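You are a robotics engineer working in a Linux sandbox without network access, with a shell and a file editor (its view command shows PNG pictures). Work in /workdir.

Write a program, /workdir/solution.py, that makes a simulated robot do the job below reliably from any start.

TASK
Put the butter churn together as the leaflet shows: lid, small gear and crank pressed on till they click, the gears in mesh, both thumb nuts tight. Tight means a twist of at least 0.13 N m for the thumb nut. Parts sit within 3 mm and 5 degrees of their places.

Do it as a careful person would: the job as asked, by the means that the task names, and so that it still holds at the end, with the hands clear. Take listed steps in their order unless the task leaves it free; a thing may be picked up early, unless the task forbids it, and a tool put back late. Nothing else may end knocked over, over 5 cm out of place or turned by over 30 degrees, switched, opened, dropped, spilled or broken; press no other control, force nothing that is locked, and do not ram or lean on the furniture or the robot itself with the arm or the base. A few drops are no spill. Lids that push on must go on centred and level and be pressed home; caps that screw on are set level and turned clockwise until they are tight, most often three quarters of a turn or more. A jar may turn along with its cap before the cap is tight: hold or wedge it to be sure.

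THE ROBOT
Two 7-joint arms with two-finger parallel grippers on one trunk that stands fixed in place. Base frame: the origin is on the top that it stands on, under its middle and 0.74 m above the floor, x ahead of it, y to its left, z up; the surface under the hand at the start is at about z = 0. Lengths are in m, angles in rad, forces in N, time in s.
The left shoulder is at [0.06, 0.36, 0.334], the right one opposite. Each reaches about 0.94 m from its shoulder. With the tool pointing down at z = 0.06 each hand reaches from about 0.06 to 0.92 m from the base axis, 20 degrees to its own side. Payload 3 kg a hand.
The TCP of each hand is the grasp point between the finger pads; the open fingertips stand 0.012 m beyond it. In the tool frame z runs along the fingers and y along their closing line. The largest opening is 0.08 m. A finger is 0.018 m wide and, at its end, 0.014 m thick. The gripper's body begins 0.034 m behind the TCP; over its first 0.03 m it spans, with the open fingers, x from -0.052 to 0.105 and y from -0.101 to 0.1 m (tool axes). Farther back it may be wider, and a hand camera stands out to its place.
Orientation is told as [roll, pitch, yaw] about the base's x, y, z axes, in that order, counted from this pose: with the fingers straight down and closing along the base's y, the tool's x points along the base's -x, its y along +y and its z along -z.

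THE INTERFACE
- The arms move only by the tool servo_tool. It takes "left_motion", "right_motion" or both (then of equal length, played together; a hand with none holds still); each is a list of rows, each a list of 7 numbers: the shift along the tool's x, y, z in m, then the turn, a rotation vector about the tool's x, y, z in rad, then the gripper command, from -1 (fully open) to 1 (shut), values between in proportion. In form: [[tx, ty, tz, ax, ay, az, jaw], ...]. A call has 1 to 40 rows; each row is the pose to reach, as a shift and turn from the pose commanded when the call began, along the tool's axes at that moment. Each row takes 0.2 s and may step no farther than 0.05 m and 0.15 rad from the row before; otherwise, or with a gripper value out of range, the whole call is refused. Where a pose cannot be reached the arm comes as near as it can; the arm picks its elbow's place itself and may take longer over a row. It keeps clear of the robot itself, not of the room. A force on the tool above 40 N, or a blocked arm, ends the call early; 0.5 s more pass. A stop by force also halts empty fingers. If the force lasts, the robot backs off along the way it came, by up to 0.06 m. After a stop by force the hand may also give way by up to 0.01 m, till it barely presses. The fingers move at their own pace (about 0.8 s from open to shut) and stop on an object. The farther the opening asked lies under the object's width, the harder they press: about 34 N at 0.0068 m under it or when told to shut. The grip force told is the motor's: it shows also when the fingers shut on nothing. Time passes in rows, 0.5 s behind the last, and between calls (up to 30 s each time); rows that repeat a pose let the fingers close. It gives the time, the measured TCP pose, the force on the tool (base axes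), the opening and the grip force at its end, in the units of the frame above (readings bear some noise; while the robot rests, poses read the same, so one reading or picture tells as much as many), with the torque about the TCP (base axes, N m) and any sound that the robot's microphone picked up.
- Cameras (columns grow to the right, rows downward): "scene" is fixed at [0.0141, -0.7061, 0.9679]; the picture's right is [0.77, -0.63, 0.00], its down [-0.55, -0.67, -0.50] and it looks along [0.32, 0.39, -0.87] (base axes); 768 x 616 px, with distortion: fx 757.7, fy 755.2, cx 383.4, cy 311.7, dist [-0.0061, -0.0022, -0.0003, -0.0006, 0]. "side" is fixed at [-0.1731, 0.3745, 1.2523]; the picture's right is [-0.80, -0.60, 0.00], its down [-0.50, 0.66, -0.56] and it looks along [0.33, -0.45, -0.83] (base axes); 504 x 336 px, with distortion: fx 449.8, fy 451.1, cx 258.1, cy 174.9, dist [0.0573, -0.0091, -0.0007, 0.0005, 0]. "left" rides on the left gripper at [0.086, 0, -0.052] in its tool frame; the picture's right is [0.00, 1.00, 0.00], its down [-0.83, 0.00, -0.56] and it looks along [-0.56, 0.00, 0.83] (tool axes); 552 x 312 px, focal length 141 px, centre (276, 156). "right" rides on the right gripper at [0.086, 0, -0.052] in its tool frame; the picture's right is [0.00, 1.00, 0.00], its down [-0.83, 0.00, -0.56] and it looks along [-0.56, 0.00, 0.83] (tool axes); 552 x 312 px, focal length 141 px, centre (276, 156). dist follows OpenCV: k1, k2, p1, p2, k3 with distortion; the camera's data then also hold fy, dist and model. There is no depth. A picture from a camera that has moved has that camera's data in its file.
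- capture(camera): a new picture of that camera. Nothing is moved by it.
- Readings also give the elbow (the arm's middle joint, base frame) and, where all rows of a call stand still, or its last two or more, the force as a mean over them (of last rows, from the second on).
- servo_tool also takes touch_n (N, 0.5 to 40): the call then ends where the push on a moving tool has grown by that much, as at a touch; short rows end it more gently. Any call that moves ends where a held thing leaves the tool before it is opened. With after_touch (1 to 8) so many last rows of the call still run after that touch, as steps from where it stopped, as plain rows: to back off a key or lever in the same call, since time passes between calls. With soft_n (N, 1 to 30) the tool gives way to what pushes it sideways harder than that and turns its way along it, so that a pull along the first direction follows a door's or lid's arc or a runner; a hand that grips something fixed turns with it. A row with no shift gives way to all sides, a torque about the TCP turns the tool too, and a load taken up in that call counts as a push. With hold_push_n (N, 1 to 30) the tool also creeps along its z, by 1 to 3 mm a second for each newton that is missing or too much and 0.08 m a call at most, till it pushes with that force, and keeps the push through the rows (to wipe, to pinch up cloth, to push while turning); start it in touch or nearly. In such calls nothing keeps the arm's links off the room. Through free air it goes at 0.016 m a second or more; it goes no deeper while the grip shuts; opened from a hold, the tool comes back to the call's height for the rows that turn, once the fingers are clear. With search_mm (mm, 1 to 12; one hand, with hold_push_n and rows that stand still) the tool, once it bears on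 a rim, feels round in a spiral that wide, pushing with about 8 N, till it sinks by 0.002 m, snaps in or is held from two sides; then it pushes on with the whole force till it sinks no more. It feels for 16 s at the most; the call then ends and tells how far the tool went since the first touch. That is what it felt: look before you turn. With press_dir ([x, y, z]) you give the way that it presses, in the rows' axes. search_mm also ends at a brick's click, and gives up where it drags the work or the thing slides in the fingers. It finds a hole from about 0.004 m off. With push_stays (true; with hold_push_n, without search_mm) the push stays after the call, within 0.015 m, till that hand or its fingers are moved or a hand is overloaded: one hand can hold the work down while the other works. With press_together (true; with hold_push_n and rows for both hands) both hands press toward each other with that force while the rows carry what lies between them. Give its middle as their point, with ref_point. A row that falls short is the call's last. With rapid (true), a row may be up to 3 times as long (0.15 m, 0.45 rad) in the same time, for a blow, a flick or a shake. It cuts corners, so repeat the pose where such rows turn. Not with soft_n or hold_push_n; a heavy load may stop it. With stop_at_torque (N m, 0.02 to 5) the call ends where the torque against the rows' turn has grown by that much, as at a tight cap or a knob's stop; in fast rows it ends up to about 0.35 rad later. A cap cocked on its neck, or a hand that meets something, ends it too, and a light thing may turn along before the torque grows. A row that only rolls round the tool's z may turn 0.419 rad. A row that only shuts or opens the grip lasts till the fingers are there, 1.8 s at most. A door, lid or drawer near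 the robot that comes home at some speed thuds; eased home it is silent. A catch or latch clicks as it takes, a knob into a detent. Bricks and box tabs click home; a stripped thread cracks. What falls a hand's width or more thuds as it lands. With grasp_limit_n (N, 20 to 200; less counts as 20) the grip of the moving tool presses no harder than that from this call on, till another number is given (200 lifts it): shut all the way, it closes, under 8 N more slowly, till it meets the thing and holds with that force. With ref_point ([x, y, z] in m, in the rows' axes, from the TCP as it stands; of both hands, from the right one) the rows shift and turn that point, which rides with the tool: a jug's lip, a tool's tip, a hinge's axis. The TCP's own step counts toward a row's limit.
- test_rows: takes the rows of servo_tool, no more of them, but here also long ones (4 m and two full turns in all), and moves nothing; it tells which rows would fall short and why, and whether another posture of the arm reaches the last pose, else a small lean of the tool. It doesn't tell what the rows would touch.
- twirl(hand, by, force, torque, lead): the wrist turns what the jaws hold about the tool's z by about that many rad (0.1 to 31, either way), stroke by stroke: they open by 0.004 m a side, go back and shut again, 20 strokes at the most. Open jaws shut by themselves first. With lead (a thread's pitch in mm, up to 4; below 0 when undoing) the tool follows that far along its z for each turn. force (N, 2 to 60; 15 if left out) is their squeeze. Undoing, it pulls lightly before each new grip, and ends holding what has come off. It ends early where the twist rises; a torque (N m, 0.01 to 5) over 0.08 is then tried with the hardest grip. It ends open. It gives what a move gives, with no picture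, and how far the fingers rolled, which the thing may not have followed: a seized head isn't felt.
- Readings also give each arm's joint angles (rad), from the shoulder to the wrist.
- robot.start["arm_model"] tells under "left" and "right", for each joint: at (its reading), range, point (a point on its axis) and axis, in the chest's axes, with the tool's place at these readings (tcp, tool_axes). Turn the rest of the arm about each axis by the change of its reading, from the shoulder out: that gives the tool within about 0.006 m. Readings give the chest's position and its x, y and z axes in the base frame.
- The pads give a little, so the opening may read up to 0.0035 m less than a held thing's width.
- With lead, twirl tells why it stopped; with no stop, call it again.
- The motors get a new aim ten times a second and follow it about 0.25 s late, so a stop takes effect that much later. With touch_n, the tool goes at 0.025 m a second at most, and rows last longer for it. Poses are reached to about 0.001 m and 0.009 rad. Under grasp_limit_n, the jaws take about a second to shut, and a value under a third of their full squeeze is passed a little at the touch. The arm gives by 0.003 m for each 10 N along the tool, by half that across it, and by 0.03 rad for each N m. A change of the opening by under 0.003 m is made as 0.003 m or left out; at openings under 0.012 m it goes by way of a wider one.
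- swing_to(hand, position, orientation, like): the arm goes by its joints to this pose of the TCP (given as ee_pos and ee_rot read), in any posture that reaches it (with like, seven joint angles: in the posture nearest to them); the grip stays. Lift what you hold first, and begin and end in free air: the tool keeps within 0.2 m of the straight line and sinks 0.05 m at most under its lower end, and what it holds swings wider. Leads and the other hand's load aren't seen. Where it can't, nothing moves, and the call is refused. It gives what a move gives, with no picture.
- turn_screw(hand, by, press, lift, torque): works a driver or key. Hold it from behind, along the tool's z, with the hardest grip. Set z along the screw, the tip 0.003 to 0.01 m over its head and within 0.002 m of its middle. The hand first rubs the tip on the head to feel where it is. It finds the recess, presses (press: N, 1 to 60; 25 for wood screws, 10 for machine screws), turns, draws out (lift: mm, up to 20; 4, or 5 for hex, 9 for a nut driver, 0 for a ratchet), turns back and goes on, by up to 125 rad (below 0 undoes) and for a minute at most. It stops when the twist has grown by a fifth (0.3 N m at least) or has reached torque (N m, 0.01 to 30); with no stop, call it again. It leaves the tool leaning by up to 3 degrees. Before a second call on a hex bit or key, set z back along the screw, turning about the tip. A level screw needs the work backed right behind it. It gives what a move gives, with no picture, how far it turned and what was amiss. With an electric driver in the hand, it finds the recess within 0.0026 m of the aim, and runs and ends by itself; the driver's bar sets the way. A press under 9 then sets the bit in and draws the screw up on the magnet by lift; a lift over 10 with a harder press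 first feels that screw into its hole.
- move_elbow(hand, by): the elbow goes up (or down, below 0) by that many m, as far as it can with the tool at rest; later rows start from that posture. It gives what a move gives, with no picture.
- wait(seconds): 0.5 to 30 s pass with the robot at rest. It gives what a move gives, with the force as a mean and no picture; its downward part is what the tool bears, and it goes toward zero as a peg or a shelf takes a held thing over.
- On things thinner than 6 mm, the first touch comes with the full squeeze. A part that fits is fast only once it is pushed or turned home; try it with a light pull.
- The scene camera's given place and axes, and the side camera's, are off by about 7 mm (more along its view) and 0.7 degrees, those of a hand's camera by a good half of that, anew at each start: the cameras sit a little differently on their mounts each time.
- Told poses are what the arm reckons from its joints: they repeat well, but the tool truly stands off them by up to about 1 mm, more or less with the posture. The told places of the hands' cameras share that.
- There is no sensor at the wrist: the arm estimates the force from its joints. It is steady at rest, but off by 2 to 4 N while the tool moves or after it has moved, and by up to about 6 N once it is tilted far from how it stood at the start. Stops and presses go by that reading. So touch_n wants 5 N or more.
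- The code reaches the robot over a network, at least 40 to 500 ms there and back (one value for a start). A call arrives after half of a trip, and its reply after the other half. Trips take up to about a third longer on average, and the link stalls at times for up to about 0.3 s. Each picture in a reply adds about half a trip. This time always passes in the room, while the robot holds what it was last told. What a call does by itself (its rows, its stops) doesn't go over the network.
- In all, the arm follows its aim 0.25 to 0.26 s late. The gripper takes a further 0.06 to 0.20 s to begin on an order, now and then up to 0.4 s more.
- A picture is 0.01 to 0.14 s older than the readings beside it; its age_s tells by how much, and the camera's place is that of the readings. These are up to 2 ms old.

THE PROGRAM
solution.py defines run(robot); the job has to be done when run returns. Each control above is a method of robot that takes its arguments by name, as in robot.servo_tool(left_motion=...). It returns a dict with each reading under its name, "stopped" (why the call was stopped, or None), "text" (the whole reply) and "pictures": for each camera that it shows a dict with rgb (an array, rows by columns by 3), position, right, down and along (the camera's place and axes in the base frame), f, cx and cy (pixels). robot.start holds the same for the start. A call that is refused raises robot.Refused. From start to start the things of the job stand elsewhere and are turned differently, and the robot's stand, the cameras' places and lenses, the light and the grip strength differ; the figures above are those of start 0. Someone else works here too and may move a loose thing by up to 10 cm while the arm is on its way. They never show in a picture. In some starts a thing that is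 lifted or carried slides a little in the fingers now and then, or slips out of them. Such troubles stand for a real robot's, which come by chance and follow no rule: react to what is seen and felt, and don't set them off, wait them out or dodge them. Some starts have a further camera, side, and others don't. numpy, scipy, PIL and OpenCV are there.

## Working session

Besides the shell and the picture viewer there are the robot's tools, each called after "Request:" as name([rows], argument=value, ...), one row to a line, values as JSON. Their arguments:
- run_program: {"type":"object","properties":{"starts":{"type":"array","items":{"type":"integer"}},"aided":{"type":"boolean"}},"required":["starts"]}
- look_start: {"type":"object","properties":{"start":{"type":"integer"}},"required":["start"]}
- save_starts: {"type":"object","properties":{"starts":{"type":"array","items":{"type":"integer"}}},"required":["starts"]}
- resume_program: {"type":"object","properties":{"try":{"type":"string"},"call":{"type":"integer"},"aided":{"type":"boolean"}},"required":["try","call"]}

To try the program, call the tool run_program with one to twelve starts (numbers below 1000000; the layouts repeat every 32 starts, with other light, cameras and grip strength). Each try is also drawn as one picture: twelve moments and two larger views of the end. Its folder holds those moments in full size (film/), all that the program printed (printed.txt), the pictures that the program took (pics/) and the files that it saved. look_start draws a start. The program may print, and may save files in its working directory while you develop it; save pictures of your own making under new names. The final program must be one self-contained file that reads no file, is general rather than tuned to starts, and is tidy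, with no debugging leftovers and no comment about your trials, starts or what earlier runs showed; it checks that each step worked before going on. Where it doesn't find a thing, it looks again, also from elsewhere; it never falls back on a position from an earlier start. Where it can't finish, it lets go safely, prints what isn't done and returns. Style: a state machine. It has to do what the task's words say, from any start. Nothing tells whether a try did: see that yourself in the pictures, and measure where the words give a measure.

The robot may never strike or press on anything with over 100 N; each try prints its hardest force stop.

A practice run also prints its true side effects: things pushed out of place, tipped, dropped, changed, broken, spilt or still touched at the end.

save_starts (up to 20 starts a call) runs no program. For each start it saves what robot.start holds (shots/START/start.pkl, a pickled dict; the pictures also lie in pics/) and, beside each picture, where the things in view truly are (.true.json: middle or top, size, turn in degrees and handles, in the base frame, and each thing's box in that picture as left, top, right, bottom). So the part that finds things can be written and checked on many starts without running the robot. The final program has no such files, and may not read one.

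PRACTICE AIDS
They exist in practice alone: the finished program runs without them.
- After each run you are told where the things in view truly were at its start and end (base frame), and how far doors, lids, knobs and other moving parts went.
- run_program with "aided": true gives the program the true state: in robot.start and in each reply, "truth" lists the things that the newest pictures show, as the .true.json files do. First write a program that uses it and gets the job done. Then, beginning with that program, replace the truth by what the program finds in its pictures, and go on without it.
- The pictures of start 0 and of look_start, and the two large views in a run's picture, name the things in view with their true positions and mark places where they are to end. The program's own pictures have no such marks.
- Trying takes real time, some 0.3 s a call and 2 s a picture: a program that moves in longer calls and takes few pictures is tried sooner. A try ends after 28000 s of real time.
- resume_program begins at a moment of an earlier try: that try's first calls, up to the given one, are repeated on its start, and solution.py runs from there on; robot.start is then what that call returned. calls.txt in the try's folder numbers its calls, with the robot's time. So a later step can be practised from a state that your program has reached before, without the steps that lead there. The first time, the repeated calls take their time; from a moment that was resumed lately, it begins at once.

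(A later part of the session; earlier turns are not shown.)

```bash
cd /workdir && cat src/d_arm.py src/e_room.py src/f_plan.py
```

```text
# ---------------------------------------------------------------- moving one arm

class Arm:
    """One arm's readings and its plain motions. An opening of zero tells the fingers to shut."""

    GIVE = 0.3 * MM

    def __init__(self, robot, name):
        self.robot, self.name = robot, name
        self.chain = Chain(robot.start["arm_model"][name], np.array(robot.start["chest position"]))
        self.opening = 0.08
        self.load = self.hold = self.grip = None
        self.mount = np.eye(4)
        self.sounds = ""
        self.note(robot.start)
        self.parked = self.posture

    def note(self, reply):
        self.pose = shift(*reply[f"{self.name}_ee_pos"])
        self.pose[:3, :3] = Rotation.from_euler("xyz", reply[f"{self.name}_ee_rot"]).as_matrix() @ DOWN[:3, :3]
        self.posture = np.array(reply[f"{self.name}_joint angles"])
        self.gap = reply[f"{self.name}_finger_gap"]
        self.push = reply[f"{self.name}_wrist_force"][2]
        self.twist = reply[f"{self.name}_moment"][2]
        self.sounds += " ".join(line for line in reply["text"].splitlines() if "heard" in line)

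    def carried(self):
        """Spheres that fill the hand and its load, in the tool's frame."""
        if self.load is None:
            return hand_spheres(self.gap)
        spheres = self.load.kind.spheres()
        return np.vstack([hand_spheres(self.gap), np.c_[apply(self.hold, spheres[:, :3]), spheres[:, 3]]])

    def body(self, posture, opening):
        centres, radii = self.chain.spheres(posture, hand_spheres(opening))
        return Thing(Shape(Balls(np.c_[centres[0], radii])), np.eye(4), 0.024)

    def holds(self):
        return self.load is not None and abs(self.gap - self.grip.width * MM) < 3 * MM

    def check(self, reply, may_stop=False):
        """Takes the readings, and tells whether the call ended early."""
        self.note(reply)
        if self.load is not None and not self.holds():
            raise Trouble(f"the {self.load.kind.name} is no longer held as it was taken")
        if reply["stopped"] and not may_stop:
            raise Trouble(reply["stopped"])
        return bool(reply["stopped"])

    def play(self, rows, **options):
        """Rows of a shift, a turn and, if it is to change, the opening."""
        motion = []
        for row in rows:
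            self.opening = row[6] if len(row) > 6 else self.opening
            motion.append([float(value) for value in (*row[:6], np.clip(1 - self.opening / 0.04, -1, 1))])
        return self.check(self.robot.servo_tool(**{f"{self.name}_motion": motion}, **options), bool(options))

    def rows_to(self, target, pace=0.045):
        step = inverse(self.pose) @ target
        row = np.r_[step[:3, 3], rotvec(step)]
        count = min(int(max(length(row[:3]) / pace, length(row[3:]) / 0.14)) + 1, 39)
        return [row * (k + 1) / count for k in range(count)]

    def miss(self, target):
        step = inverse(self.pose) @ target
        return max(length(step[:3, 3]), 0.06 * length(rotvec(step)))

    def move(self, target):
        self.play(self.rows_to(target))
        if self.miss(target) > 0.015:
            raise Trouble(f"the {self.name} arm fell short")

    def settle(self, target):
        """Moves till the hand stands still at the very pose."""
        for _ in range(3):
            rows = self.rows_to(target, 0.03)
            self.play(rows + rows[-1:])
            if self.miss(target) < 0.6 * MM:
                return
        if self.miss(target) > 2 * MM:
            raise Trouble(f"the {self.name} arm fell short")

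    def probe(self, target, force, pace):
        """Moves gently, and tells whether it touched something on the way."""
        return self.play(self.rows_to(target, pace), touch_n=force)

    def roll(self, angle):
        """Turns the last joint by that much."""
        if abs(angle) > 0.1:
            turns = np.linspace(0, angle * self.chain.roll_sense, int(abs(angle) / 0.41) + 2)[1:]
            self.play([(0, 0, 0, 0, 0, each) for each in turns])

    def relax(self):
        """Takes back the push that a pressing call leaves."""
        if self.push > 4:
            self.play([np.r_[-self.GIVE * self.push * -self.pose[2, :3], 0, 0, 0]])

    def open(self, opening):
        self.load = None
        self.play([(0, 0, 0, 0, 0, 0, opening)])

    def shut(self):
        self.play([(0, 0, 0, 0, 0, 0, 0.0)])

    def swing(self, posture):
        """Goes by the joints, in stretches short enough to keep to the straight way between postures."""
        count = int(np.abs(posture - self.posture)[:6].max() / 1.2) + 1
        for goal in np.linspace(self.posture, posture, count + 1)[1:]:
            pose = self.chain.tool(goal)[0]
            angles = Rotation.from_matrix((pose @ DOWN)[:3, :3]).as_euler("xyz")
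            try:
                self.check(self.robot.swing_to(hand=self.name, position=pose[:3, 3].tolist(),
                                               orientation=angles.tolist(), like=goal.tolist()))
            except self.robot.Refused:
                self.follow(self.chain.tool(np.linspace(self.posture, goal, 4)[1:]))

    def follow(self, poses):
        for pose in poses:
            self.move(pose)
# ---------------------------------------------------------------- the room, and ways through it

@dataclass
class Lane:
    """A clear way straight down to a pose of the tool, from the posture at its top."""
    arm: Arm
    pose: np.ndarray
    top: np.ndarray
    posture: np.ndarray
    cost: float
    index: int
    sweep: float = 0.0


class Room:
    """What stands where. Till that is known, the arms keep above a floor as high as the tallest thing."""

    LEVERS = np.array([0.7, 0.7, 0.4, 0.5, 0.25, 0.3, 0.13])
    TRAVEL_MARGIN = 0.012

    def __init__(self, arms):
        self.arms = arms
        self.fixtures = [Thing(MAST, np.eye(4))] + [Thing(PEDESTAL, arm.chain.foot, 0.027) for arm in arms]
        self.table = self.churn = None
        self.things = []
        self.floor = LEAFLET_HEIGHT
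        self.leeway = 0.0
        self.barred = []

    def other(self, arm):
        return self.arms[1 - self.arms.index(arm)]

    def walls(self):
        """Planes behind the table and beside it, each as its normal and its distance."""
        depth, width = self.table.kind.bounds.high[:2]
        ahead, left, middle = self.table.pose[:3, [0, 1, 3]].T
        return [(normal, normal @ middle + gap) for normal, gap in ((ahead, depth + 0.02), (left, width + 0.15), (-left, width + 0.15))]

    def clearance(self, arm, postures, opening=None):
        """How much room each posture leaves beyond all margins.

        With an opening, that is for the empty hand and the other arm parked; without, for both arms as they are now.
        """
        other = self.other(arm)
        body = other.body(other.parked, 0.08) if opening else other.body(other.posture, other.gap)
        centres, radii = arm.chain.spheres(postures, hand_spheres(opening) if opening else arm.carried())
        links = len(arm.chain.link_spheres)
        room = centres[..., 2] - self.floor - 0.008
        room[:, links:links + FINGER_SPHERES] += 0.008
        room[:, :Chain.NEAR_SPHERES] = np.inf
        for normal, offset in self.walls():
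            room = np.minimum(room, offset - centres @ normal)
        for thing in self.things + self.fixtures + [body]:
            part = np.s_[:, Chain.NEAR_SPHERES if thing.pose is arm.chain.foot else 0:]
            distances = thing.kind.distance(thing.pose, centres[part], radii[part[1]] + thing.margin + 0.03)
            room[part] = np.minimum(room[part], distances - thing.margin)
        room[:, :Chain.SHOULDER_SPHERES] += self.TRAVEL_MARGIN
        return (room - radii + self.leeway * (radii > 0.015)).min(1)

    def lanes(self, arm, poses, opening, need, height, swivel=0.0):
        """The lanes to those poses that are clear for the needed rise; they go up to the height if they can."""
        poses = np.array(poses)
        postures = arm.chain.guess(poses, swivel)
        tops, room, slack = poses.copy(), np.full(len(poses), 0.015), np.full(len(poses), 0.5)
        usable, rising = np.ones(len(poses), bool), np.arange(len(poses))
        most = max(need, height - poses[0, 2, 3])
        for rise in np.unique(np.r_[np.arange(0, need, 0.022), np.arange(need, most - 0.02, 0.04), need, most]):
            if not len(rising):
                break
            targets = shift(z=rise) @ poses[rising]
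            found, good = arm.chain.solve(targets, postures[rising])
            good &= arm.chain.slack(found) > 0.07
            left = np.full(len(rising), -1.0)
            if good.any():
                left[good] = self.clearance(arm, found[good], opening)
            good &= left > 0
            usable[rising[~good]] &= rise > need
            rising = rising[good]
            postures[rising], tops[rising] = found[good], targets[good]
            room[rising] = np.minimum(room[rising], left[good] + (0.004 if rise == 0 else 0))
            slack[rising] = np.minimum(slack[rising], arm.chain.slack(found[good]))
        costs = (0.15 * np.abs(postures - arm.posture).max(1) - 100 * room - 2 * slack + abs(swivel)
                 + 8 * np.maximum(height - tops[:, 2, 3], 0))
        for lane in self.barred:
            usable &= (lane.arm is not arm) | (np.abs(postures - lane.posture).max(1) > 0.2)
        return [Lane(arm, poses[k], tops[k], postures[k], costs[k], k) for k in np.flatnonzero(usable)]

    def clear_between(self, arm, start, goal):
        """Whether a swing keeps its distance; near an end, as much distance as that end has will do."""
        span = np.abs(goal - start) @ self.LEVERS
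        shares = np.linspace(0, 1, int(span / 0.035) + 3)
        room = self.clearance(arm, start + shares[:, None] * (goal - start))
        wanted = np.minimum(room[0] + 0.05 * span * shares, room[-1] + 0.05 * span * (1 - shares)) - 0.003
        return np.all(room > np.minimum(wanted, self.TRAVEL_MARGIN))

    def waypoints(self, arm, start, goal):
        """Free postures that a swing may go by, high up all round the shoulder or near its ends; least detour first."""
        postures = arm.chain.all_round((0.33, 0.48, 0.62), (0.34, 0.48), [0.0])
        found = [np.c_[postures[:, :6], np.full(len(postures), roll)] for roll in (start[6], goal[6])]
        scatter = np.random.default_rng(0).normal(size=(300, 7)) * np.linspace(0.1, 0.6, 300)[:, None]
        found = np.vstack(found + [start + scatter, goal + scatter])
        found = found[(arm.chain.slack(found) > 0.05) & (arm.chain.tool(found)[:, 2, 2] < -0.5)]
        found = found[self.clearance(arm, found) > self.TRAVEL_MARGIN]
        detours = [(np.abs(found - end) @ self.LEVERS) ** 2 for end in (start, goal)]
        return found[np.argsort(sum(detours))]

    def route(self, arm, goal):
        """The postures of a clear way to the goal. Two trees of ways grow from its ends till they meet."""
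        if self.clear_between(arm, arm.posture, goal):
            return [goal]
        trees = [[arm.posture]], [[goal]]
        waypoints = self.waypoints(arm, arm.posture, goal)
        for node in np.vstack([waypoints[:400], waypoints[::-3]]):
            ways = []
            for tree in trees:
                nearest = sorted(tree[1:], key=lambda way: np.abs(way[-1] - node) @ self.LEVERS)[:1]
                ways += [way + [node] for way in tree[:1] + nearest if self.clear_between(arm, way[-1], node)][:1]
                tree += ways[-1:] if ways and ways[-1][0] is tree[0][0] else []
            if len(ways) == 2:
                return self.shorten(arm, ways[0] + ways[1][-2::-1])
        raise Blocked(f"no clear way for the {arm.name} arm")

    def shorten(self, arm, way):
        """What is needed of a way, without its first posture."""
        far = next(k for k in range(len(way) - 1, 0, -1) if k == 1 or self.clear_between(arm, way[0], way[k]))
        return [way[far]] + (self.shorten(arm, way[far:]) if far < len(way) - 1 else [])

    def park(self, arm, busy):
        """Chooses a high posture for the arm that keeps away from the middle and from the space above a busy place."""
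        postures = arm.chain.all_round((0.3, 0.42, 0.54), (0.45, 0.62), ROUND[[0, 6]])
        postures = postures[self.table.kind.distance(self.table.pose, arm.chain.tool(postures)[:, :3, 3] * (1, 1, 0)) < 0.4]
        centres, _ = arm.chain.spheres(postures, hand_spheres(0.08)[::8])
        crowding = sum(np.exp(-length(centres - (x, 0.0, 0.5)) / 0.15).sum(1) for x in (0.0, 0.35))
        crowding += 3000 * np.exp(-length(centres - (*busy[:2], 0.36)).min(1) / 0.03) + 0.1 * np.abs(postures[:, 0])
        crowding[self.clearance(arm, postures, 0.08) < self.TRAVEL_MARGIN] = np.inf
        x, y = (self.table.pose - arm.chain.foot)[:2, 3]
        for posture in postures[crowding.argsort()]:
            way = np.linspace(np.r_[arm.chain.sense * np.arctan2(y, x), posture[1:]], posture, 30)
            if self.clearance(arm, way, 0.08).min() > self.TRAVEL_MARGIN:
                arm.parked = posture
                return

    def swing(self, arm, goal):
        if np.abs(goal - arm.posture).max() > 0.3 or arm.miss(arm.chain.tool(goal)[0]) > 0.01:
            for posture in self.route(arm, goal):
                arm.swing(posture)

    def travel(self, arm, goal):
        """Parks the other arm and takes this one to a posture."""
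        other = self.other(arm)
        try:
            self.swing(other, other.parked)
        except Blocked:
            self.swing(arm, arm.parked)
            self.swing(other, other.parked)
        self.swing(arm, goal)


# ---------------------------------------------------------------- choosing grasps

SPARE = 12 * MM
HOVER = 0.055
LOOK_RISE = 0.016
TRAVEL_HEIGHT = 0.25


@dataclass
class Pick:
    """A way to take a thing; if it is direct, the thing goes straight to its place, else it is set down again."""
    thing: Thing
    grip: Grip
    lane: Lane
    direct: bool = False

    @property
    def hold(self):
        return inverse(self.lane.pose) @ self.thing.pose


def grasp_pose(thing, grip, yaw, lean):
    """The tool's pose for a grip; a leaning hand stands higher, so that its fingertips go no lower."""
    x, y, z = apply(thing.pose, np.array(grip.point) * MM)
    z = max(z, 9 * MM) + (7.2 * np.cos(lean) + 9.6 * abs(np.sin(lean)) - 7.2) * MM
    return pointing(x, y, z, yaw, lean) @ shift(z=-PAD_MIDDLE)


def grasp_yaws(thing, grip):
    if grip.across is None and abs(thing.pose[2, 2]) > 0.9:
        return ROUND
    line = np.cross(thing.pose[:3, 2], (0, 0, 1)) if grip.across is None else thing.pose[:3, :3] @ grip.across
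    return np.arctan2(line[1], line[0]) + np.array([-90, 90]) * DEG if abs(line[2]) < 0.2 else []


def follow(pose, grip, before, after):
    """A planned grasp, carried along with a small move of its thing."""
    point = np.array(grip.point) * MM
    swing = heading(after @ inverse(before)) if grip.across or abs(after[2, 2]) < 0.9 else 0.0
    return shift(*apply(after, point)) @ turn(z=swing) @ shift(*-apply(before, point)) @ pose


def upright_lean(hold):
    """How the hand leans while the thing that it holds stands upright."""
    return np.arctan2(hold[0, 2], -hold[2, 2])


class Planner:
    """Finds an arm and a grasp that put a part in its place, or else set it down where that can be done."""

    def __init__(self, room):
        self.room = room

    def choose(self, step, things):
        """The best pick for a step. Where room is scarce, the idle arm makes way, and then the margins shrink."""
        for self.room.leeway in (0.0, 3 * MM, 6 * MM):
            for busy in [self.room.churn, *things]:
                for arm in self.room.arms[::-1]:
                    self.room.park(arm, busy.pose[:3, 3])
                pick = self.direct(step, things, self.room.arms) or self.indirect(step, things)
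                if pick:
                    return pick
        raise Trouble(f"no arm can take the {step.kind.name}")

    def picks(self, arm, thing, leans, swivel=0.0):
        """The grasps that the arm can take, best first."""
        found = []
        margin, thing.margin = thing.margin, 0.5 * MM
        for grip in thing.kind.grips:
            choices = [(yaw, lean) for yaw in grasp_yaws(thing, grip) for lean in leans]
            if choices:
                poses = [grasp_pose(thing, grip, *choice) for choice in choices]
                height = TRAVEL_HEIGHT + grip.point[2] * MM / 2
                for lane in self.room.lanes(arm, poses, grip.width * MM + SPARE, HOVER, height, swivel):
                    lane.cost += 2 * abs(choices[lane.index][1])
                    found.append(Pick(thing, grip, lane))
        thing.margin = margin
        return sorted(found, key=lambda pick: pick.lane.cost)

    def direct(self, step, things, arms):
        """The best pick after which a part can go straight to its place."""
        options = []
        for thing, arm in product([thing for thing in things if thing.upright], arms):
            picks = [pick for pick in self.picks(arm, thing, [0.0]) if pick.grip.fits]
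            for pick in picks[:1] if picks and picks[0].grip.across is None else picks:
                lane = self.fitting(arm, step, pick.grip, pick.hold)
                if lane:
                    options.append((pick.lane.cost + lane.cost, replace(pick, direct=True)))
        return min(options, key=lambda option: option[0])[1] if options else None

    def indirect(self, step, things):
        """The best pick after which a part can be stood up somewhere better."""
        def cost(pick):
            lean = upright_lean(pick.hold)
            return pick.lane.cost + 12 * max(lean - 55 * DEG, -20 * DEG - lean, 0)

        leans = np.arange(-45, 61, 7.5 if self.room.leeway else 15) * DEG
        for swivel in (0.0, 0.6, -0.6):
            picks = [pick for thing, arm in product(things, self.room.arms) for pick in self.picks(arm, thing, leans, swivel)]
            for pick in sorted(picks, key=cost)[:6]:
                self.room.things.remove(pick.thing)
                staging = self.staging(pick.lane.arm, step, pick.grip, pick.hold)
                self.room.things.append(pick.thing)
                if staging:
                    return pick
        return None

    def seats(self, step):
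        """The poses in which the step's part may go on, each with a cost. The lid keeps its posts from the robot."""
        seat = self.room.churn.pose @ step.pose()
        if step.kind is BRIDGE:
            return [(seat, 0.0)]
        if step.kind is not LID:
            return [(seat @ turn(z=angle), 0.0) for angle in ROUND]
        away = min((seat[:2, 3] - thing.pose[:2, 3] for thing in self.room.fixtures), key=length)
        pin = np.arctan2(away[1], away[0]) - np.pi / 2
        weight = 4.0 if length(away) < 0.3 else 0.5
        return [(shift(*seat[:3, 3]) @ turn(z=pin + angle), weight * (abs(np.sin(angle)) + (np.cos(angle) < 0) / 4))
                for angle in ROUND]

    def fitting(self, arm, step, grip, hold):
        """The best lane for putting the held part on. A nut needs room for the hand to roll clockwise."""
        seats, costs = zip(*self.seats(step))
        poses = np.array(seats) @ inverse(hold)
        need = (step.entry - step.seat[2]) * MM + LOOK_RISE
        for swivel in (0.0, 0.5, -0.5):
            lanes = self.room.lanes(arm, poses, grip.width * MM + SPARE, need, TRAVEL_HEIGHT + grip.point[2] * MM, swivel)
            rolls = {lane.index: lane.posture[6] for lane in lanes}
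            for lane in lanes:
                lane.cost += costs[lane.index]
                if step.kind is NUT:
                    ahead = [rolls.get((lane.index - k) % len(ROUND), np.inf) for k in range(len(ROUND))]
                    lane.sweep = ROUND[np.argmin([abs(b - a) < 1 for a, b in zip(ahead, ahead[1:] + [np.inf])])]
                    lane.cost += 12 / lane.sweep if lane.sweep > 0.7 else np.inf
            best = min(lanes, key=lambda lane: lane.cost, default=None)
            if best and best.cost < np.inf:
                return best
        return None

    def can_fit(self, arm, step):
        thing = Thing(step.kind, np.eye(4))
        return any(self.fitting(arm, step, grip, inverse(grasp_pose(thing, grip, yaw, 0.0)))
                   for grip in step.kind.grips if grip.fits for yaw in grasp_yaws(thing, grip)[:2])

    def spots(self, arms, needed):
        """Places on the table with that much room round them and within easy reach of the arms, best first."""
        table = self.room.table
        size = table.kind.bounds.high - 0.1
        spots = apply(table.pose, grid(np.arange(-size[0], size[0], 0.02), np.arange(-size[1], size[1], 0.02), [0.0]))
        free = np.full(len(spots), 0.11)
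        for thing in self.room.things + self.room.fixtures:
            tall = apply(thing.pose, thing.kind.bounds.high)[2] > 0.05
            free = np.minimum(free, thing.kind.distance(thing.pose, spots + (0, 0, 0.01), 0.2) + (0 if tall else 0.02))
        strain = np.max([np.abs(length(spots - arm.chain.foot[:3, 3]) - 0.52) for arm in arms], 0)
        costs = 0.3 * np.maximum(strain - 0.1, 0) + 2 * np.maximum(strain - 0.2, 0) - free
        costs[(free < needed) | (spots[:, 0] < 0.15)] = np.inf
        found = []
        while costs.min() < np.inf and len(found) < 8:
            found.append(spots[costs.argmin()])
            costs[length(spots - found[-1]) < 0.07] = np.inf
        return found

    def staging(self, arm, step, grip, hold):
        """A lane for standing the held part up where it can be taken for its step."""
        kind = step.kind
        tips = np.array([0] if -20 * DEG < upright_lean(hold) < 45 * DEG else [0, 10, -10, 20, -20]) * DEG
        needed = min(length(kind.bounds.high - kind.middle) + 0.025, 0.09)
        for fitter in sorted(self.room.arms, key=lambda other: other is not arm):
            for spot in self.spots([arm, fitter], needed) if self.can_fit(fitter, step) else ():
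                choices = [(shift(*spot) @ turn(z=yaw) @ shift(*-kind.middle), tip) for yaw in ROUND for tip in tips]
                poses = [stand @ inverse(hold) @ shift(z=PAD_MIDDLE) @ turn(y=tip) @ shift(z=-PAD_MIDDLE)
                         for stand, tip in choices]
                lanes = self.room.lanes(arm, poses, grip.width * MM + SPARE, HOVER, TRAVEL_HEIGHT)
                lanes.sort(key=lambda lane: lane.cost + 6 * abs(choices[lane.index][1]))
                for lane in lanes[:5 if kind.symmetry else 1]:
                    self.room.things.append(Thing(kind, choices[lane.index][0]))
                    pick = self.direct(step, self.room.things[-1:], [fitter])
                    self.room.things.pop()
                    if pick:
                        return lane
        return None
```

```bash
cd /workdir && cat src/g_see.py src/h_find.py
```

```text
# ---------------------------------------------------------------- pictures

# Bounds on warmth, greenness and lightness.
COLOURS = {"table": [(-1, 0.16), (-0.05, 0.05), (-0.8, 1)], "glass": [(-0.2, 0.4), (0.027, 0.14), (-0.8, 1)],
           "pale": [(0.18, 0.7), (-0.08, 0.05), (-0.5, 2)], "steel": [(0.14, 0.7), (-0.1, 0.05), (-1.2, 2)],
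           "wood": [(0.55, 1.4), (-0.01, 0.14), (-1.2, 2)], "brass": [(0.7, 4), (0.03, 1), (-2, 2)],
           "red": [(0.5, 4), (-2, -0.2), (-2, 1)], "green": [(0, 0.8), (0.07, 1), (-1.6, 0.1)],
           "black": [(-1, 0.6), (-0.12, 0.08), (-5, -1)]}
COLOUR_BLUR = (0.1, 0.03, 0.2)


class View:
    """A picture and the pose of its camera: x to the right, y down, z along its view."""

    def __init__(self, picture, room, arm=None):
        self.rgb, self.arm = picture["rgb"], arm
        self.evidences = {}
        self.bodies = room.fixtures + [each.body(each.posture, each.gap) for each in room.arms]
        self.size = np.array(self.rgb.shape[1::-1])
        self.focal = np.array([picture["f"], picture.get("fy", picture["f"])])
        self.centre = np.array([picture["cx"], picture["cy"]])
        self.warp = picture.get("dist", [0.0])[0]
        self.told = shift(*picture["position"])
        self.told[:3, :3] = np.array([picture["right"], picture["down"], picture["along"]]).T
        if arm:
            self.tool, self.gap, self.seat = arm.pose, arm.gap, inverse(arm.pose) @ self.told
            self.load = [Thing(arm.load.kind, arm.pose @ arm.hold)] if arm.load else []
            self.bodies += self.load

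    @property
    def pose(self):
        """A hand's camera sits a little off its told place; the arm knows by how much."""
        return self.tool @ self.arm.mount @ self.seat if self.arm else self.told

    def project(self, points):
        """Pixels; those of points far outside the picture lie outside it too."""
        local = apply(inverse(self.pose), points)
        flat = local[..., :2] / np.maximum(local[..., 2:], 1e-4)
        if self.warp:
            flat *= 1 + self.warp * np.minimum(length(flat), 1)[..., None] ** 2
        return self.centre + self.focal * flat

    def shows(self, pixels, border=2):
        return np.all((pixels > border) & (pixels < self.size - border), -1)

    def sample(self, image, pixels):
        """Values of an image that covers the picture, at any scale; zero outside it."""
        places = np.clip(pixels * image.shape[1] / self.size[0] - 0.5, -9, 9000).astype(np.float32)
        return cv2.remap(image, places, None, cv2.INTER_LINEAR)

    def covered(self, things):
        """A small image that is one where the things show, or nearly."""
        pixels = grid(*(np.arange(1.5, side, 3) for side in self.size[::-1]))[:, ::-1]
        rays = unit(np.c_[(pixels - self.centre) / self.focal, np.ones(len(pixels))] @ self.pose[:3, :3].T)
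        hit = np.zeros(len(rays), bool)
        for thing in things:
            hit |= np.isfinite(thing.kind.hit(thing.pose, self.pose[:3, 3], rays))
        return cv2.dilate(hit.reshape(round(self.size[1] / 3), -1).astype(np.float32), np.ones((3, 3)))

    @cached_property
    def free(self):
        """A small image that is one where the robot does not show."""
        return 1 - self.covered(self.bodies)

    def colour(self, name):
        """An image of how well each pixel keeps within that colour's bounds."""
        within = [np.minimum(tone - low, high - tone) / blur for tone, (low, high), blur in zip(self.tones, COLOURS[name], COLOUR_BLUR)]
        return np.clip(0.5 + np.min(within, 0), 0, 1)

    def evidence(self, name):
        """An image that is one where that colour shows and minus one where the bare table does."""
        if name not in self.evidences:
            colour = self.colour(name)
            self.evidences[name] = colour - (1 - colour) * (1 if name == "table" else self.colour("table"))
        return self.evidences[name]

    @cached_property
    def slopes(self):
        """The products xx, xy and yy of the colours' gradients, at twice the picture's size."""
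        mixed = cv2.transform(self.rgb.astype(np.float32), np.array([[0.3, 0.45, 0.25], [0.8, 0, -0.8], [-0.6, 1.2, -0.6]]))
        large = cv2.GaussianBlur(cv2.resize(mixed, None, fx=2, fy=2, interpolation=cv2.INTER_CUBIC), (0, 0), 0.9)
        x, y = (cv2.Sobel(large, cv2.CV_32F, *order, scale=0.25) for order in ((1, 0), (0, 1)))
        return np.dstack([(x * x).sum(2), (x * y).sum(2), (y * y).sum(2)])

    @cached_property
    def tones(self):
        """Warmth, greenness and lightness, as logarithms and counted from the table's, which is the coldest colour."""
        red, green, blue = np.log(cv2.GaussianBlur(self.rgb.astype(np.float32), (0, 0), 0.6) + 8).transpose(2, 0, 1)
        tones = np.dstack([red - blue, green - (red + blue) / 2, (red + green + blue) / 3])
        free = cv2.resize(self.free, tuple(self.size)) > 0.9
        lit = tones[free & (tones[..., 2] > np.log(60)) & (self.rgb.max(2) < 250)]
        return cv2.split(tones - np.median(lit[lit[:, 0] < np.percentile(lit[:, 0], 8) + 0.12], 0))


# ---------------------------------------------------------------- fitting a model's edges to pictures

class Edges:
    """Points on a model's edges, each with its direction, in a view. The model may move about a pivot."""

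    def __init__(self, view, lines, pivot, weight=1.0):
        pixels = view.project(lines[:, :3])
        lines, pixels = lines[view.shows(pixels)], pixels[view.shows(pixels)]
        self.view, self.pivot = view, pivot
        self.points = apply(inverse(pivot), lines[:, :3])
        along = view.project(lines[:, :3] + MM * lines[:, 3:]) - pixels
        self.normals = unit(along)[:, ::-1] * (1, -1)
        self.weights = weight * np.minimum(length(along), 1)

    def pixels(self, moves):
        turns = Rotation.from_rotvec(moves[:, 3:]).as_matrix()
        return self.view.project(apply(self.pivot, self.points @ turns.transpose(0, 2, 1) + moves[:, None, :3]))

    def sharpness(self, moves):
        """For each move and point, by how much the picture changes more across the edge than along it."""
        xx, xy, yy = self.view.sample(self.view.slopes, self.pixels(moves)).transpose(2, 0, 1)
        x, y = self.normals.T
        across = np.maximum(xx * x * x + 2 * xy * x * y + yy * y * y, 0)
        return np.log1p(np.sqrt(across) / 5) - 0.6 * np.log1p(np.sqrt(np.maximum(xx + yy - across, 0)) / 5)


def align(sights, spans):
    """The move about the pivot, of at most the spans (shifts, then turns), that puts the edges where the pictures have them.

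    The search runs along axes scaled to shift the edges by a pixel: over a whole grid first, then ever finer.
    Also gives how sharp the pictures are along the edges then.
    """
    sights = [edges for edges in sights if len(edges.points)]
    if sum(edges.weights.sum() for edges in sights) < 8:
        return np.eye(4), 0.0
    weights = unit(np.concatenate([edges.weights for edges in sights]) ** 0.5) ** 2
    basis = np.diag(spans)[np.array(spans) > 0]
    rates = np.hstack([((edges.pixels(0.01 * basis) - edges.pixels(0 * basis)) * edges.normals).sum(2) for edges in sights])
    squares, axes = np.linalg.eigh(1e4 * rates * weights @ rates.T)
    reaches = np.sqrt(squares + 0.2)

    def sharpness(trials):
        return np.hstack([edges.sharpness(trials @ basis) for edges in sights])

    def best_of(trials):
        trials = trials[np.abs(trials).max(1) <= 1]
        scores = np.concatenate([sharpness(part) @ weights for part in np.array_split(trials, len(trials) // 500 + 1)])
        return trials[np.argmax(scores - 0.06 * (trials ** 2).sum(1))]

    step = max(0.7, 2 * (np.prod(reaches[reaches > 1]) / 6000) ** (1 / max((reaches > 1).sum(), 1)))
    best = best_of(grid(*[np.arange(-(1.3 * reach // step), 1.3 * reach // step + 1) for reach in reaches]) * step / reaches @ axes.T)
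    around = np.vstack([np.zeros(len(basis)), np.eye(len(basis)), -np.eye(len(basis))]) / reaches @ axes.T
    for step in np.repeat([0.6, 0.3, 0.15, 0.07, 0.03], 1 + len(basis)):
        best = best_of(best + step * around)
    move = best @ basis
    return shift(*move[:3]) @ turn(*move[3:]), sharpness(best[None])[0] @ weights


def outline(view, thing, others=()):
    """Points and directions along those edges of a thing that neither it, nor the hand, nor the others hide."""
    eye = view.pose[:3, 3]
    step = max(length(thing.pose[:3, 3] - eye) / 90, thing.kind.bounds.high.max() / 100)
    lines = np.vstack([row for solid in thing.kind.solids for row in solid.outline(apply(inverse(thing.pose), eye), step)])
    lines = np.c_[apply(thing.pose, lines[:, :3]), lines[:, 3:] @ thing.pose[:3, :3].T]
    rays = lines[:, :3] - eye
    hand = Thing(Shape(Balls(hand_spheres(view.gap) + (0, 0, 0, 1.5 * MM))), view.tool)
    depths = [other.kind.hit(other.pose, eye, unit(rays), opaque=True) for other in (thing, hand, *others)]
    return lines[np.min(depths, 0) > length(rays) - 2 * MM]


def finger_edges(view):
    """The edges of the pads, the fingers and the palm that the hand's own camera sees."""
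    corners = [[(9.6, 1, 11.8), (9.6, 9.1, 11.8), (9.6, 9.1, -2.2), (-9.6, 9.1, -2.2), (-9.6, 1, -2.2)],
               [(9.8, 14.3, 11.5), (9.8, 14.3, -4)], [(9.8, 15.9, -4), (11.1, 25.3, -20.2), (11.1, 25.2, -30)]]
    finger = np.vstack([_line(a, b, 0.8)[1:-1] for chain in corners for a, b in zip(chain, chain[1:])])
    finger = finger * (MM, MM, MM, 1, 1, 1) + (0, view.gap / 2, 0, 0, 0, 0)
    palm = _line(MM * np.array([20, -85, -33.5]), MM * np.array([20, 85, -33.5]), 6 * MM)
    lines = np.vstack([finger, finger * (1, -1, 1, 1, -1, 1), palm])
    return np.c_[apply(view.tool, lines[:, :3]), lines[:, 3:] @ view.tool[:3, :3].T]


# ---------------------------------------------------------------- finding things

def cells_of(table, pitch):
    """Points all over the table, as rows and columns."""
    xs, ys = (np.arange(-half, half, pitch) for half in table.kind.bounds.high[:2])
    return apply(table.pose, grid(xs, ys, [0.0])).reshape(len(xs), len(ys), 3)


def find_table(views, arms):
    """The smallest rectangle round the arms' feet and the largest patch of the table's colour; its x runs across it."""
    cells = cells_of(Thing(Shape(Block((-1300, 1300), (-1300, 1300), (0, 0))), np.eye(4)), 0.01)
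    votes = 0
    for view in views:
        pixels = view.project(cells)
        steep = length(cells - view.pose[:3, 3]) < 4 * view.pose[2, 3]
        votes += steep * view.sample(view.free, pixels) * (view.sample(view.colour("table"), pixels) - 0.3)
    _, labels, stats, _ = cv2.connectedComponentsWithStats(cv2.morphologyEx(np.uint8(votes > 0.2), cv2.MORPH_OPEN, np.ones((5, 5))))
    if len(stats) < 2:
        raise Trouble("the table was not found")
    feet = [arm.chain.foot[:2, 3] + 0.07 * OUTWARDS[:, :2] for arm in arms]
    middle, sides, angle = cv2.minAreaRect(np.float32(np.vstack([cells[labels == 1 + stats[1:, 4].argmax(), :2], *feet])))
    yaw = wrap(2 * (angle + 90 * (sides[0] > sides[1])) * DEG) / 2
    depth, width = np.sort(sides) / 2 / MM
    return Thing(Shape(Block((-depth, depth), (-width, width), (-30, 0))), shift(*middle) @ turn(z=yaw))


def flat_moves(xs, ys, yaws, about=(0.0, 0.0)):
    return np.array([shift(*np.add(about, (x, y))) @ turn(z=yaw) @ shift(*np.negative(about)) for x, y, yaw in product(xs, ys, yaws)])


class Search:
    """Looks for one kind of thing by its colours, in those parts of the views that nothing else accounts for."""

    def __init__(self, kind, views, table, others):
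        self.kind, self.views, self.table, self.others = kind, views, table, others
        inner = Thing(Shape(Block(*np.c_[table.kind.bounds.low + 0.03, table.kind.bounds.high - 0.03][:2] / MM, (-1, 0))), table.pose)
        self.masks = [cv2.resize(view.free * (1 - view.covered(others)) * (1 if kind is LEAFLET else view.covered([inner])),
                                 tuple(view.size)) for view in views]

    def votes(self, points, colour):
        """For each point, the evidence of all views, and how well they see it."""
        votes = weights = 0
        for view, mask in zip(self.views, self.masks):
            pixels = view.project(points)
            weight = view.sample(mask, pixels) * np.minimum(0.4 / length(points - view.pose[:3, 3]), 1) ** 3
            votes, weights = votes + weight * view.sample(view.evidence(colour), pixels), weights + weight
        return np.array([votes / (weights + 0.15), weights])

    def likeness(self, pose, moves):
        """How well the colours bear out the pose after each move (at best one), and how well it is seen there."""
        def votes(points, colour):
            return self.votes(points @ moves[:, :3, :3].transpose(0, 2, 1) + moves[:, None, :3, 3], colour)

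        inside = np.concatenate([votes(apply(pose, points), colour) for colour, points in self.kind.samples.items()], 2).mean(2)
        rim = Thing(self.kind, pose).rim()
        rim += OUTWARDS * (8 * MM + np.ptp(rim, axis=0).max() / 15)
        return 0.7 * inside[0] + 0.3 * votes(rim, "table")[0].mean(1), inside[1]

    def candidates(self, rest, near=None):
        """Likely poses, each with its likeness. The search begins at patches of the first solid's colour."""
        solid = self.kind.solids[0]
        anchor, size = (solid.low + solid.high) / 2, np.median(solid.high - solid.low)
        raised = (0, 0, apply(rest, anchor)[2])
        pitch = np.clip(size / 10, 3 * MM, 15 * MM)
        cells = cells_of(self.table, pitch)
        allowed = length(cells - near) < 0.2 if near is not None else np.ones(cells.shape[:2], bool)
        for other in self.others:
            allowed[allowed] = np.any(cells[allowed] @ OUTWARDS.T > (other.rim() * OUTWARDS).sum(1) + 0.016, 1)
        votes = self.votes(cells + raised, solid.colour)[0]
        patches = cv2.GaussianBlur(votes, (0, 0), size / pitch / 4) - 0.3 * cv2.GaussianBlur(votes, (0, 0), size / pitch)
        yaws = ROUND[:len(ROUND) // self.kind.symmetry] if self.kind.symmetry else [0.0]
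        if self.kind is LEAFLET:
            rest, yaws = turn(z=heading(self.table.pose) - np.pi / 2) @ rest, [0.0]
        steps = np.array([0, -1, 1])
        found = []
        while len(found) < 5 and patches[allowed].max(initial=-1) > 0:
            seed = cells[allowed][patches[allowed].argmax()]
            allowed &= length(cells - seed) > size
            pose = shift(*(seed - apply(rest, anchor))[:2]) @ rest
            for scale, turns in ((2, yaws), (2, [0]), (2, [0]), (1, [0]), (0.5, yaws), (1, 5 * DEG * steps), (0.5, 2 * DEG * steps)):
                moves = flat_moves(steps * scale * pitch, steps * scale * pitch, turns, apply(pose, anchor)[:2])
                scores = self.likeness(pose, moves)[0]
                pose = moves[scores.argmax()] @ pose
            found.append((scores.max(), pose))
        return found

    def best(self, near=None):
        """The likeliest such thing, if it is likely at all."""
        found = [pair for rest in self.kind.rests for pair in self.candidates(rest, near)]
        score, pose = max(found, key=lambda pair: pair[0], default=(0, None))
        return Thing(self.kind, pose) if score > 0.3 else None


class Eyes:
    """Takes the pictures and keeps the room's picture of things up to date."""

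    def __init__(self, robot, room):
        self.robot, self.room = robot, room
        arms = {arm.name: arm for arm in room.arms}
        self.first = [View(picture, room, arms.get(name)) for name, picture in robot.start["pictures"].items()]
        self.views = []

    def look(self, arm):
        return View(self.robot.capture(camera=arm.name)["pictures"][arm.name], self.room, arm)

    def tour(self, arm, enough):
        """Takes the arm's camera from one best next place to another, while there is enough left to see."""
        room = self.room
        cells = cells_of(room.table, 0.025).reshape(1, -1, 3)
        wanted = (length(cells[0] - arm.chain.foot[:3, 3]) < 0.85) & (cells[0, :, 1] * np.sign(arm.chain.foot[1, 3]) > -0.1)

        def worth(view, points, free):
            return view.sample(free, view.project(points)) * np.clip(0.2 / ((points - view.pose[:3, 3]) ** 2).sum(-1) - 0.3, 0, 1)

        postures = arm.chain.all_round((0.34, 0.48, 0.62), [0.32], ROUND[::4])
        postures = postures[(arm.chain.tool(postures)[:, 0, 3] > 0.15) & (room.clearance(arm, postures, 0.08) > 0.02)]
        if not len(postures):
            return
        model = next(view for view in self.first if view.arm is arm)
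        gains = 1 - np.exp(-worth(model, np.array([apply(model.tool @ inverse(pose), cells[0]) for pose in arm.chain.tool(postures)]),
                                  1 - model.covered([Thing(Shape(Balls(hand_spheres(0.08))), model.tool)])))
        while True:
            seen = sum(worth(view, cells, view.free * (1 - view.covered(room.things + room.fixtures)))[0] for view in self.views)
            news = gains @ (wanted * np.exp(-seen)) * 0.025 ** 2
            if news.max() < enough:
                return
            best = np.argmax(news / (4 + np.abs(postures - arm.posture).max(1)))
            gains[length(postures - postures[best]) < 0.8] = 0
            room.travel(arm, postures[best])
            self.views.append(self.look(arm))
            room.table = find_table(self.first + self.views, room.arms)

    def sights(self, thing, views, pivot=None, most=400):
        """The thing's edges in the views; they move about the pivot or, without one, with each view's hand."""
        others = [other for other in self.room.things if other is not thing]
        sights = []
        for view in views:
            lines = outline(view, thing, others + view.load)
            lines = lines[::len(lines) * len(views) // most + 1]
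            sights.append(Edges(view, lines, view.tool if pivot is None else pivot, min(0.3 / length(thing.pose[:3, 3] - view.pose[:3, 3]), 1) ** 2))
        return sights

    def sharpen(self, thing, views, reach, swing=8 * DEG):
        """Slides and turns a thing on the table till its edges fit, and tells how well they do."""
        pivot = shift(*apply(thing.pose, thing.kind.middle))
        turns = thing.kind.symmetry or not thing.upright
        move, score = align(self.sights(thing, views, pivot), [reach, reach, 0, 0, 0, swing if turns else 0])
        thing.pose = pivot @ move @ inverse(pivot) @ thing.pose
        return score

    def calibrate(self, arm, spans, things=()):
        """Finds how the hand's camera sits, from the fingers and from things whose places are known."""
        views = [view for view in self.first + self.views if view.arm is arm]
        sights = [Edges(view, finger_edges(view)[k % 3::3], view.tool, 2 / len(views)) for k, view in enumerate(views)]
        for thing in things:
            sights += self.sights(thing, views[1:], most=120)
        arm.mount = inverse(align(sights, spans)[0]) @ arm.mount

    def find(self, kinds):
        """Fills the room with those kinds of things that the survey's views show; returns the kinds that they don't."""
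        room, missing = self.room, []
        room.things = []
        for kind in kinds:
            thing = Search(NUT if kind is SMALL_GEAR else kind, self.views, room.table, room.things).best()
            if thing is None:
                missing.append(kind)
                continue
            self.polish(thing, self.views)
            room.things.append(thing)
        brass = [thing for thing in room.things if thing.kind is NUT]
        if brass and SMALL_GEAR in kinds:
            max(brass, key=lambda thing: self.gear_like(thing, self.views)).kind = SMALL_GEAR
        return missing

    def polish(self, thing, views):
        """Fits the edges of a thing that was found by its colours. A lid looks much the same when turned half round."""
        reach = max(8 * MM, length(thing.kind.bounds.high - thing.kind.bounds.low) / 10)
        fits = []
        for pose in [thing.pose] + [thing.pose @ turn(z=np.pi)] * bool("pale" in thing.kind.samples and thing.upright):
            thing.pose = pose
            fits.append((self.sharpen(thing, views, reach), thing.pose))
        score, thing.pose = max(fits, key=lambda fit: fit[0])
        return score

    def gear_like(self, thing, views):
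        """By how much a brass part's edges are more like the small gear's than a thumb nut's."""
        kind, pose, scores = thing.kind, thing.pose, []
        for thing.kind in (SMALL_GEAR, NUT):
            scores.append(self.sharpen(thing, views, 4 * MM))
            thing.pose = pose
        thing.kind = kind
        return scores[0] - scores[1]

    def survey(self, kinds):
        """Looks the table over, more closely if something is missing, and returns the kinds that stay missing."""
        room = self.room
        room.things, room.floor, self.views = [], LEAFLET_HEIGHT, []
        for enough in (0.04, 0.025):
            for arm in room.arms[::-1]:
                self.tour(arm, enough)
                self.calibrate(arm, [0.011] * 3 + [0] * 3)
            missing = self.find(kinds)
            if not missing:
                break
        for _ in range(2):
            for arm in room.arms[::-1]:
                self.calibrate(arm, [0.002] * 3 + [0.012] * 3, room.things)
            for thing in room.things:
                self.sharpen(thing, self.views, 4 * MM, 3 * DEG)
        room.floor = 0.0
        return missing

    def search(self, thing, view):
        return Search(thing.kind, [view], self.room.table, [other for other in self.room.things if other is not thing])

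    def locate(self, thing, view):
        """Fits a thing where it was or, if that fits better, where its colours show now. Tells how far it has moved."""
        before = thing.pose
        fits = [(self.sharpen(thing, [view], 8 * MM) + 0.15, thing.pose)]
        found = self.search(thing, view).best(before[:3, 3])
        if found and length(found.pose[:3, 3] - thing.pose[:3, 3]) > 6 * MM:
            thing.pose = found.pose
            fits.append((self.polish(thing, [view]), thing.pose))
        score, thing.pose = max(fits, key=lambda fit: fit[0])
        DEBUG("locate", thing.kind.name, [round(f[0], 2) for f in fits], thing.pose, view)
        if score < 0.5:
            raise Trouble(f"the {thing.kind.name} is not to be seen where it was")
        return length(apply(thing.pose, thing.kind.middle) - apply(before, thing.kind.middle))

    def review(self, arm, target):
        """Looks whether the target and the things round it are still in their places, and follows those that are not."""
        view = self.look(arm)
        if arm.load:
            self.measure_hold(arm, view)
        moves = [self.locate(target, view)] if target else []
        for thing in self.room.things:
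            if thing is not target and thing.kind is not LEAFLET:
                likeness, seen = self.search(thing, view).likeness(thing.pose, flat_moves(*[(0, -4 * MM, 4 * MM)] * 2, [0]))
                if seen[0] > 0.6 and likeness.max() < -0.1:
                    DEBUG("gone", thing.kind.name, round(likeness.max(), 2))
                    moves.append(self.locate(thing, view))
        return max(moves, default=0) < 8 * MM

    def measure_hold(self, arm, view):
        """Finds how the part sits in the fingers. Its height and tilt stay as they were unless it has clearly slid."""
        thing, pivot = view.load[0], view.tool @ shift(z=PAD_MIDDLE)
        sights = [Edges(view, outline(view, thing), pivot)]
        roll = 5 * DEG * bool(thing.kind.symmetry or not thing.upright)
        (move, score), (slid, better) = (align(sights, [6 * MM, 1.5 * MM, rise, 0, tilt, roll])
                                         for rise, tilt in ((0, 0), (8 * MM, 15 * DEG)))
        DEBUG("hold", round(score, 2), round(better, 2), (move[:3, 3] / MM).round(1), (slid[:3, 3] / MM).round(1), (rotvec(slid) / DEG).round())
        if max(score, better) < 0.5:
            raise Trouble(f"the {thing.kind.name} does not show in the fingers as it should")
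        thing.pose = pivot @ (slid if better > score + 0.5 else move) @ inverse(pivot) @ thing.pose
        arm.hold = inverse(view.tool) @ thing.pose

    def height_of(self, part, view):
        """How high above its place on the churn a part shows, or None if it doesn't show there."""
        move, score = align(self.sights(part, [view], part.pose), [MM, MM, 0.02, 0, 0, 8 * DEG * bool(part.kind.symmetry)])
        DEBUG("height", round(score, 2), (move[:3, 3] / MM).round(1))
        return move[2, 3] if score > 0.5 else None
```

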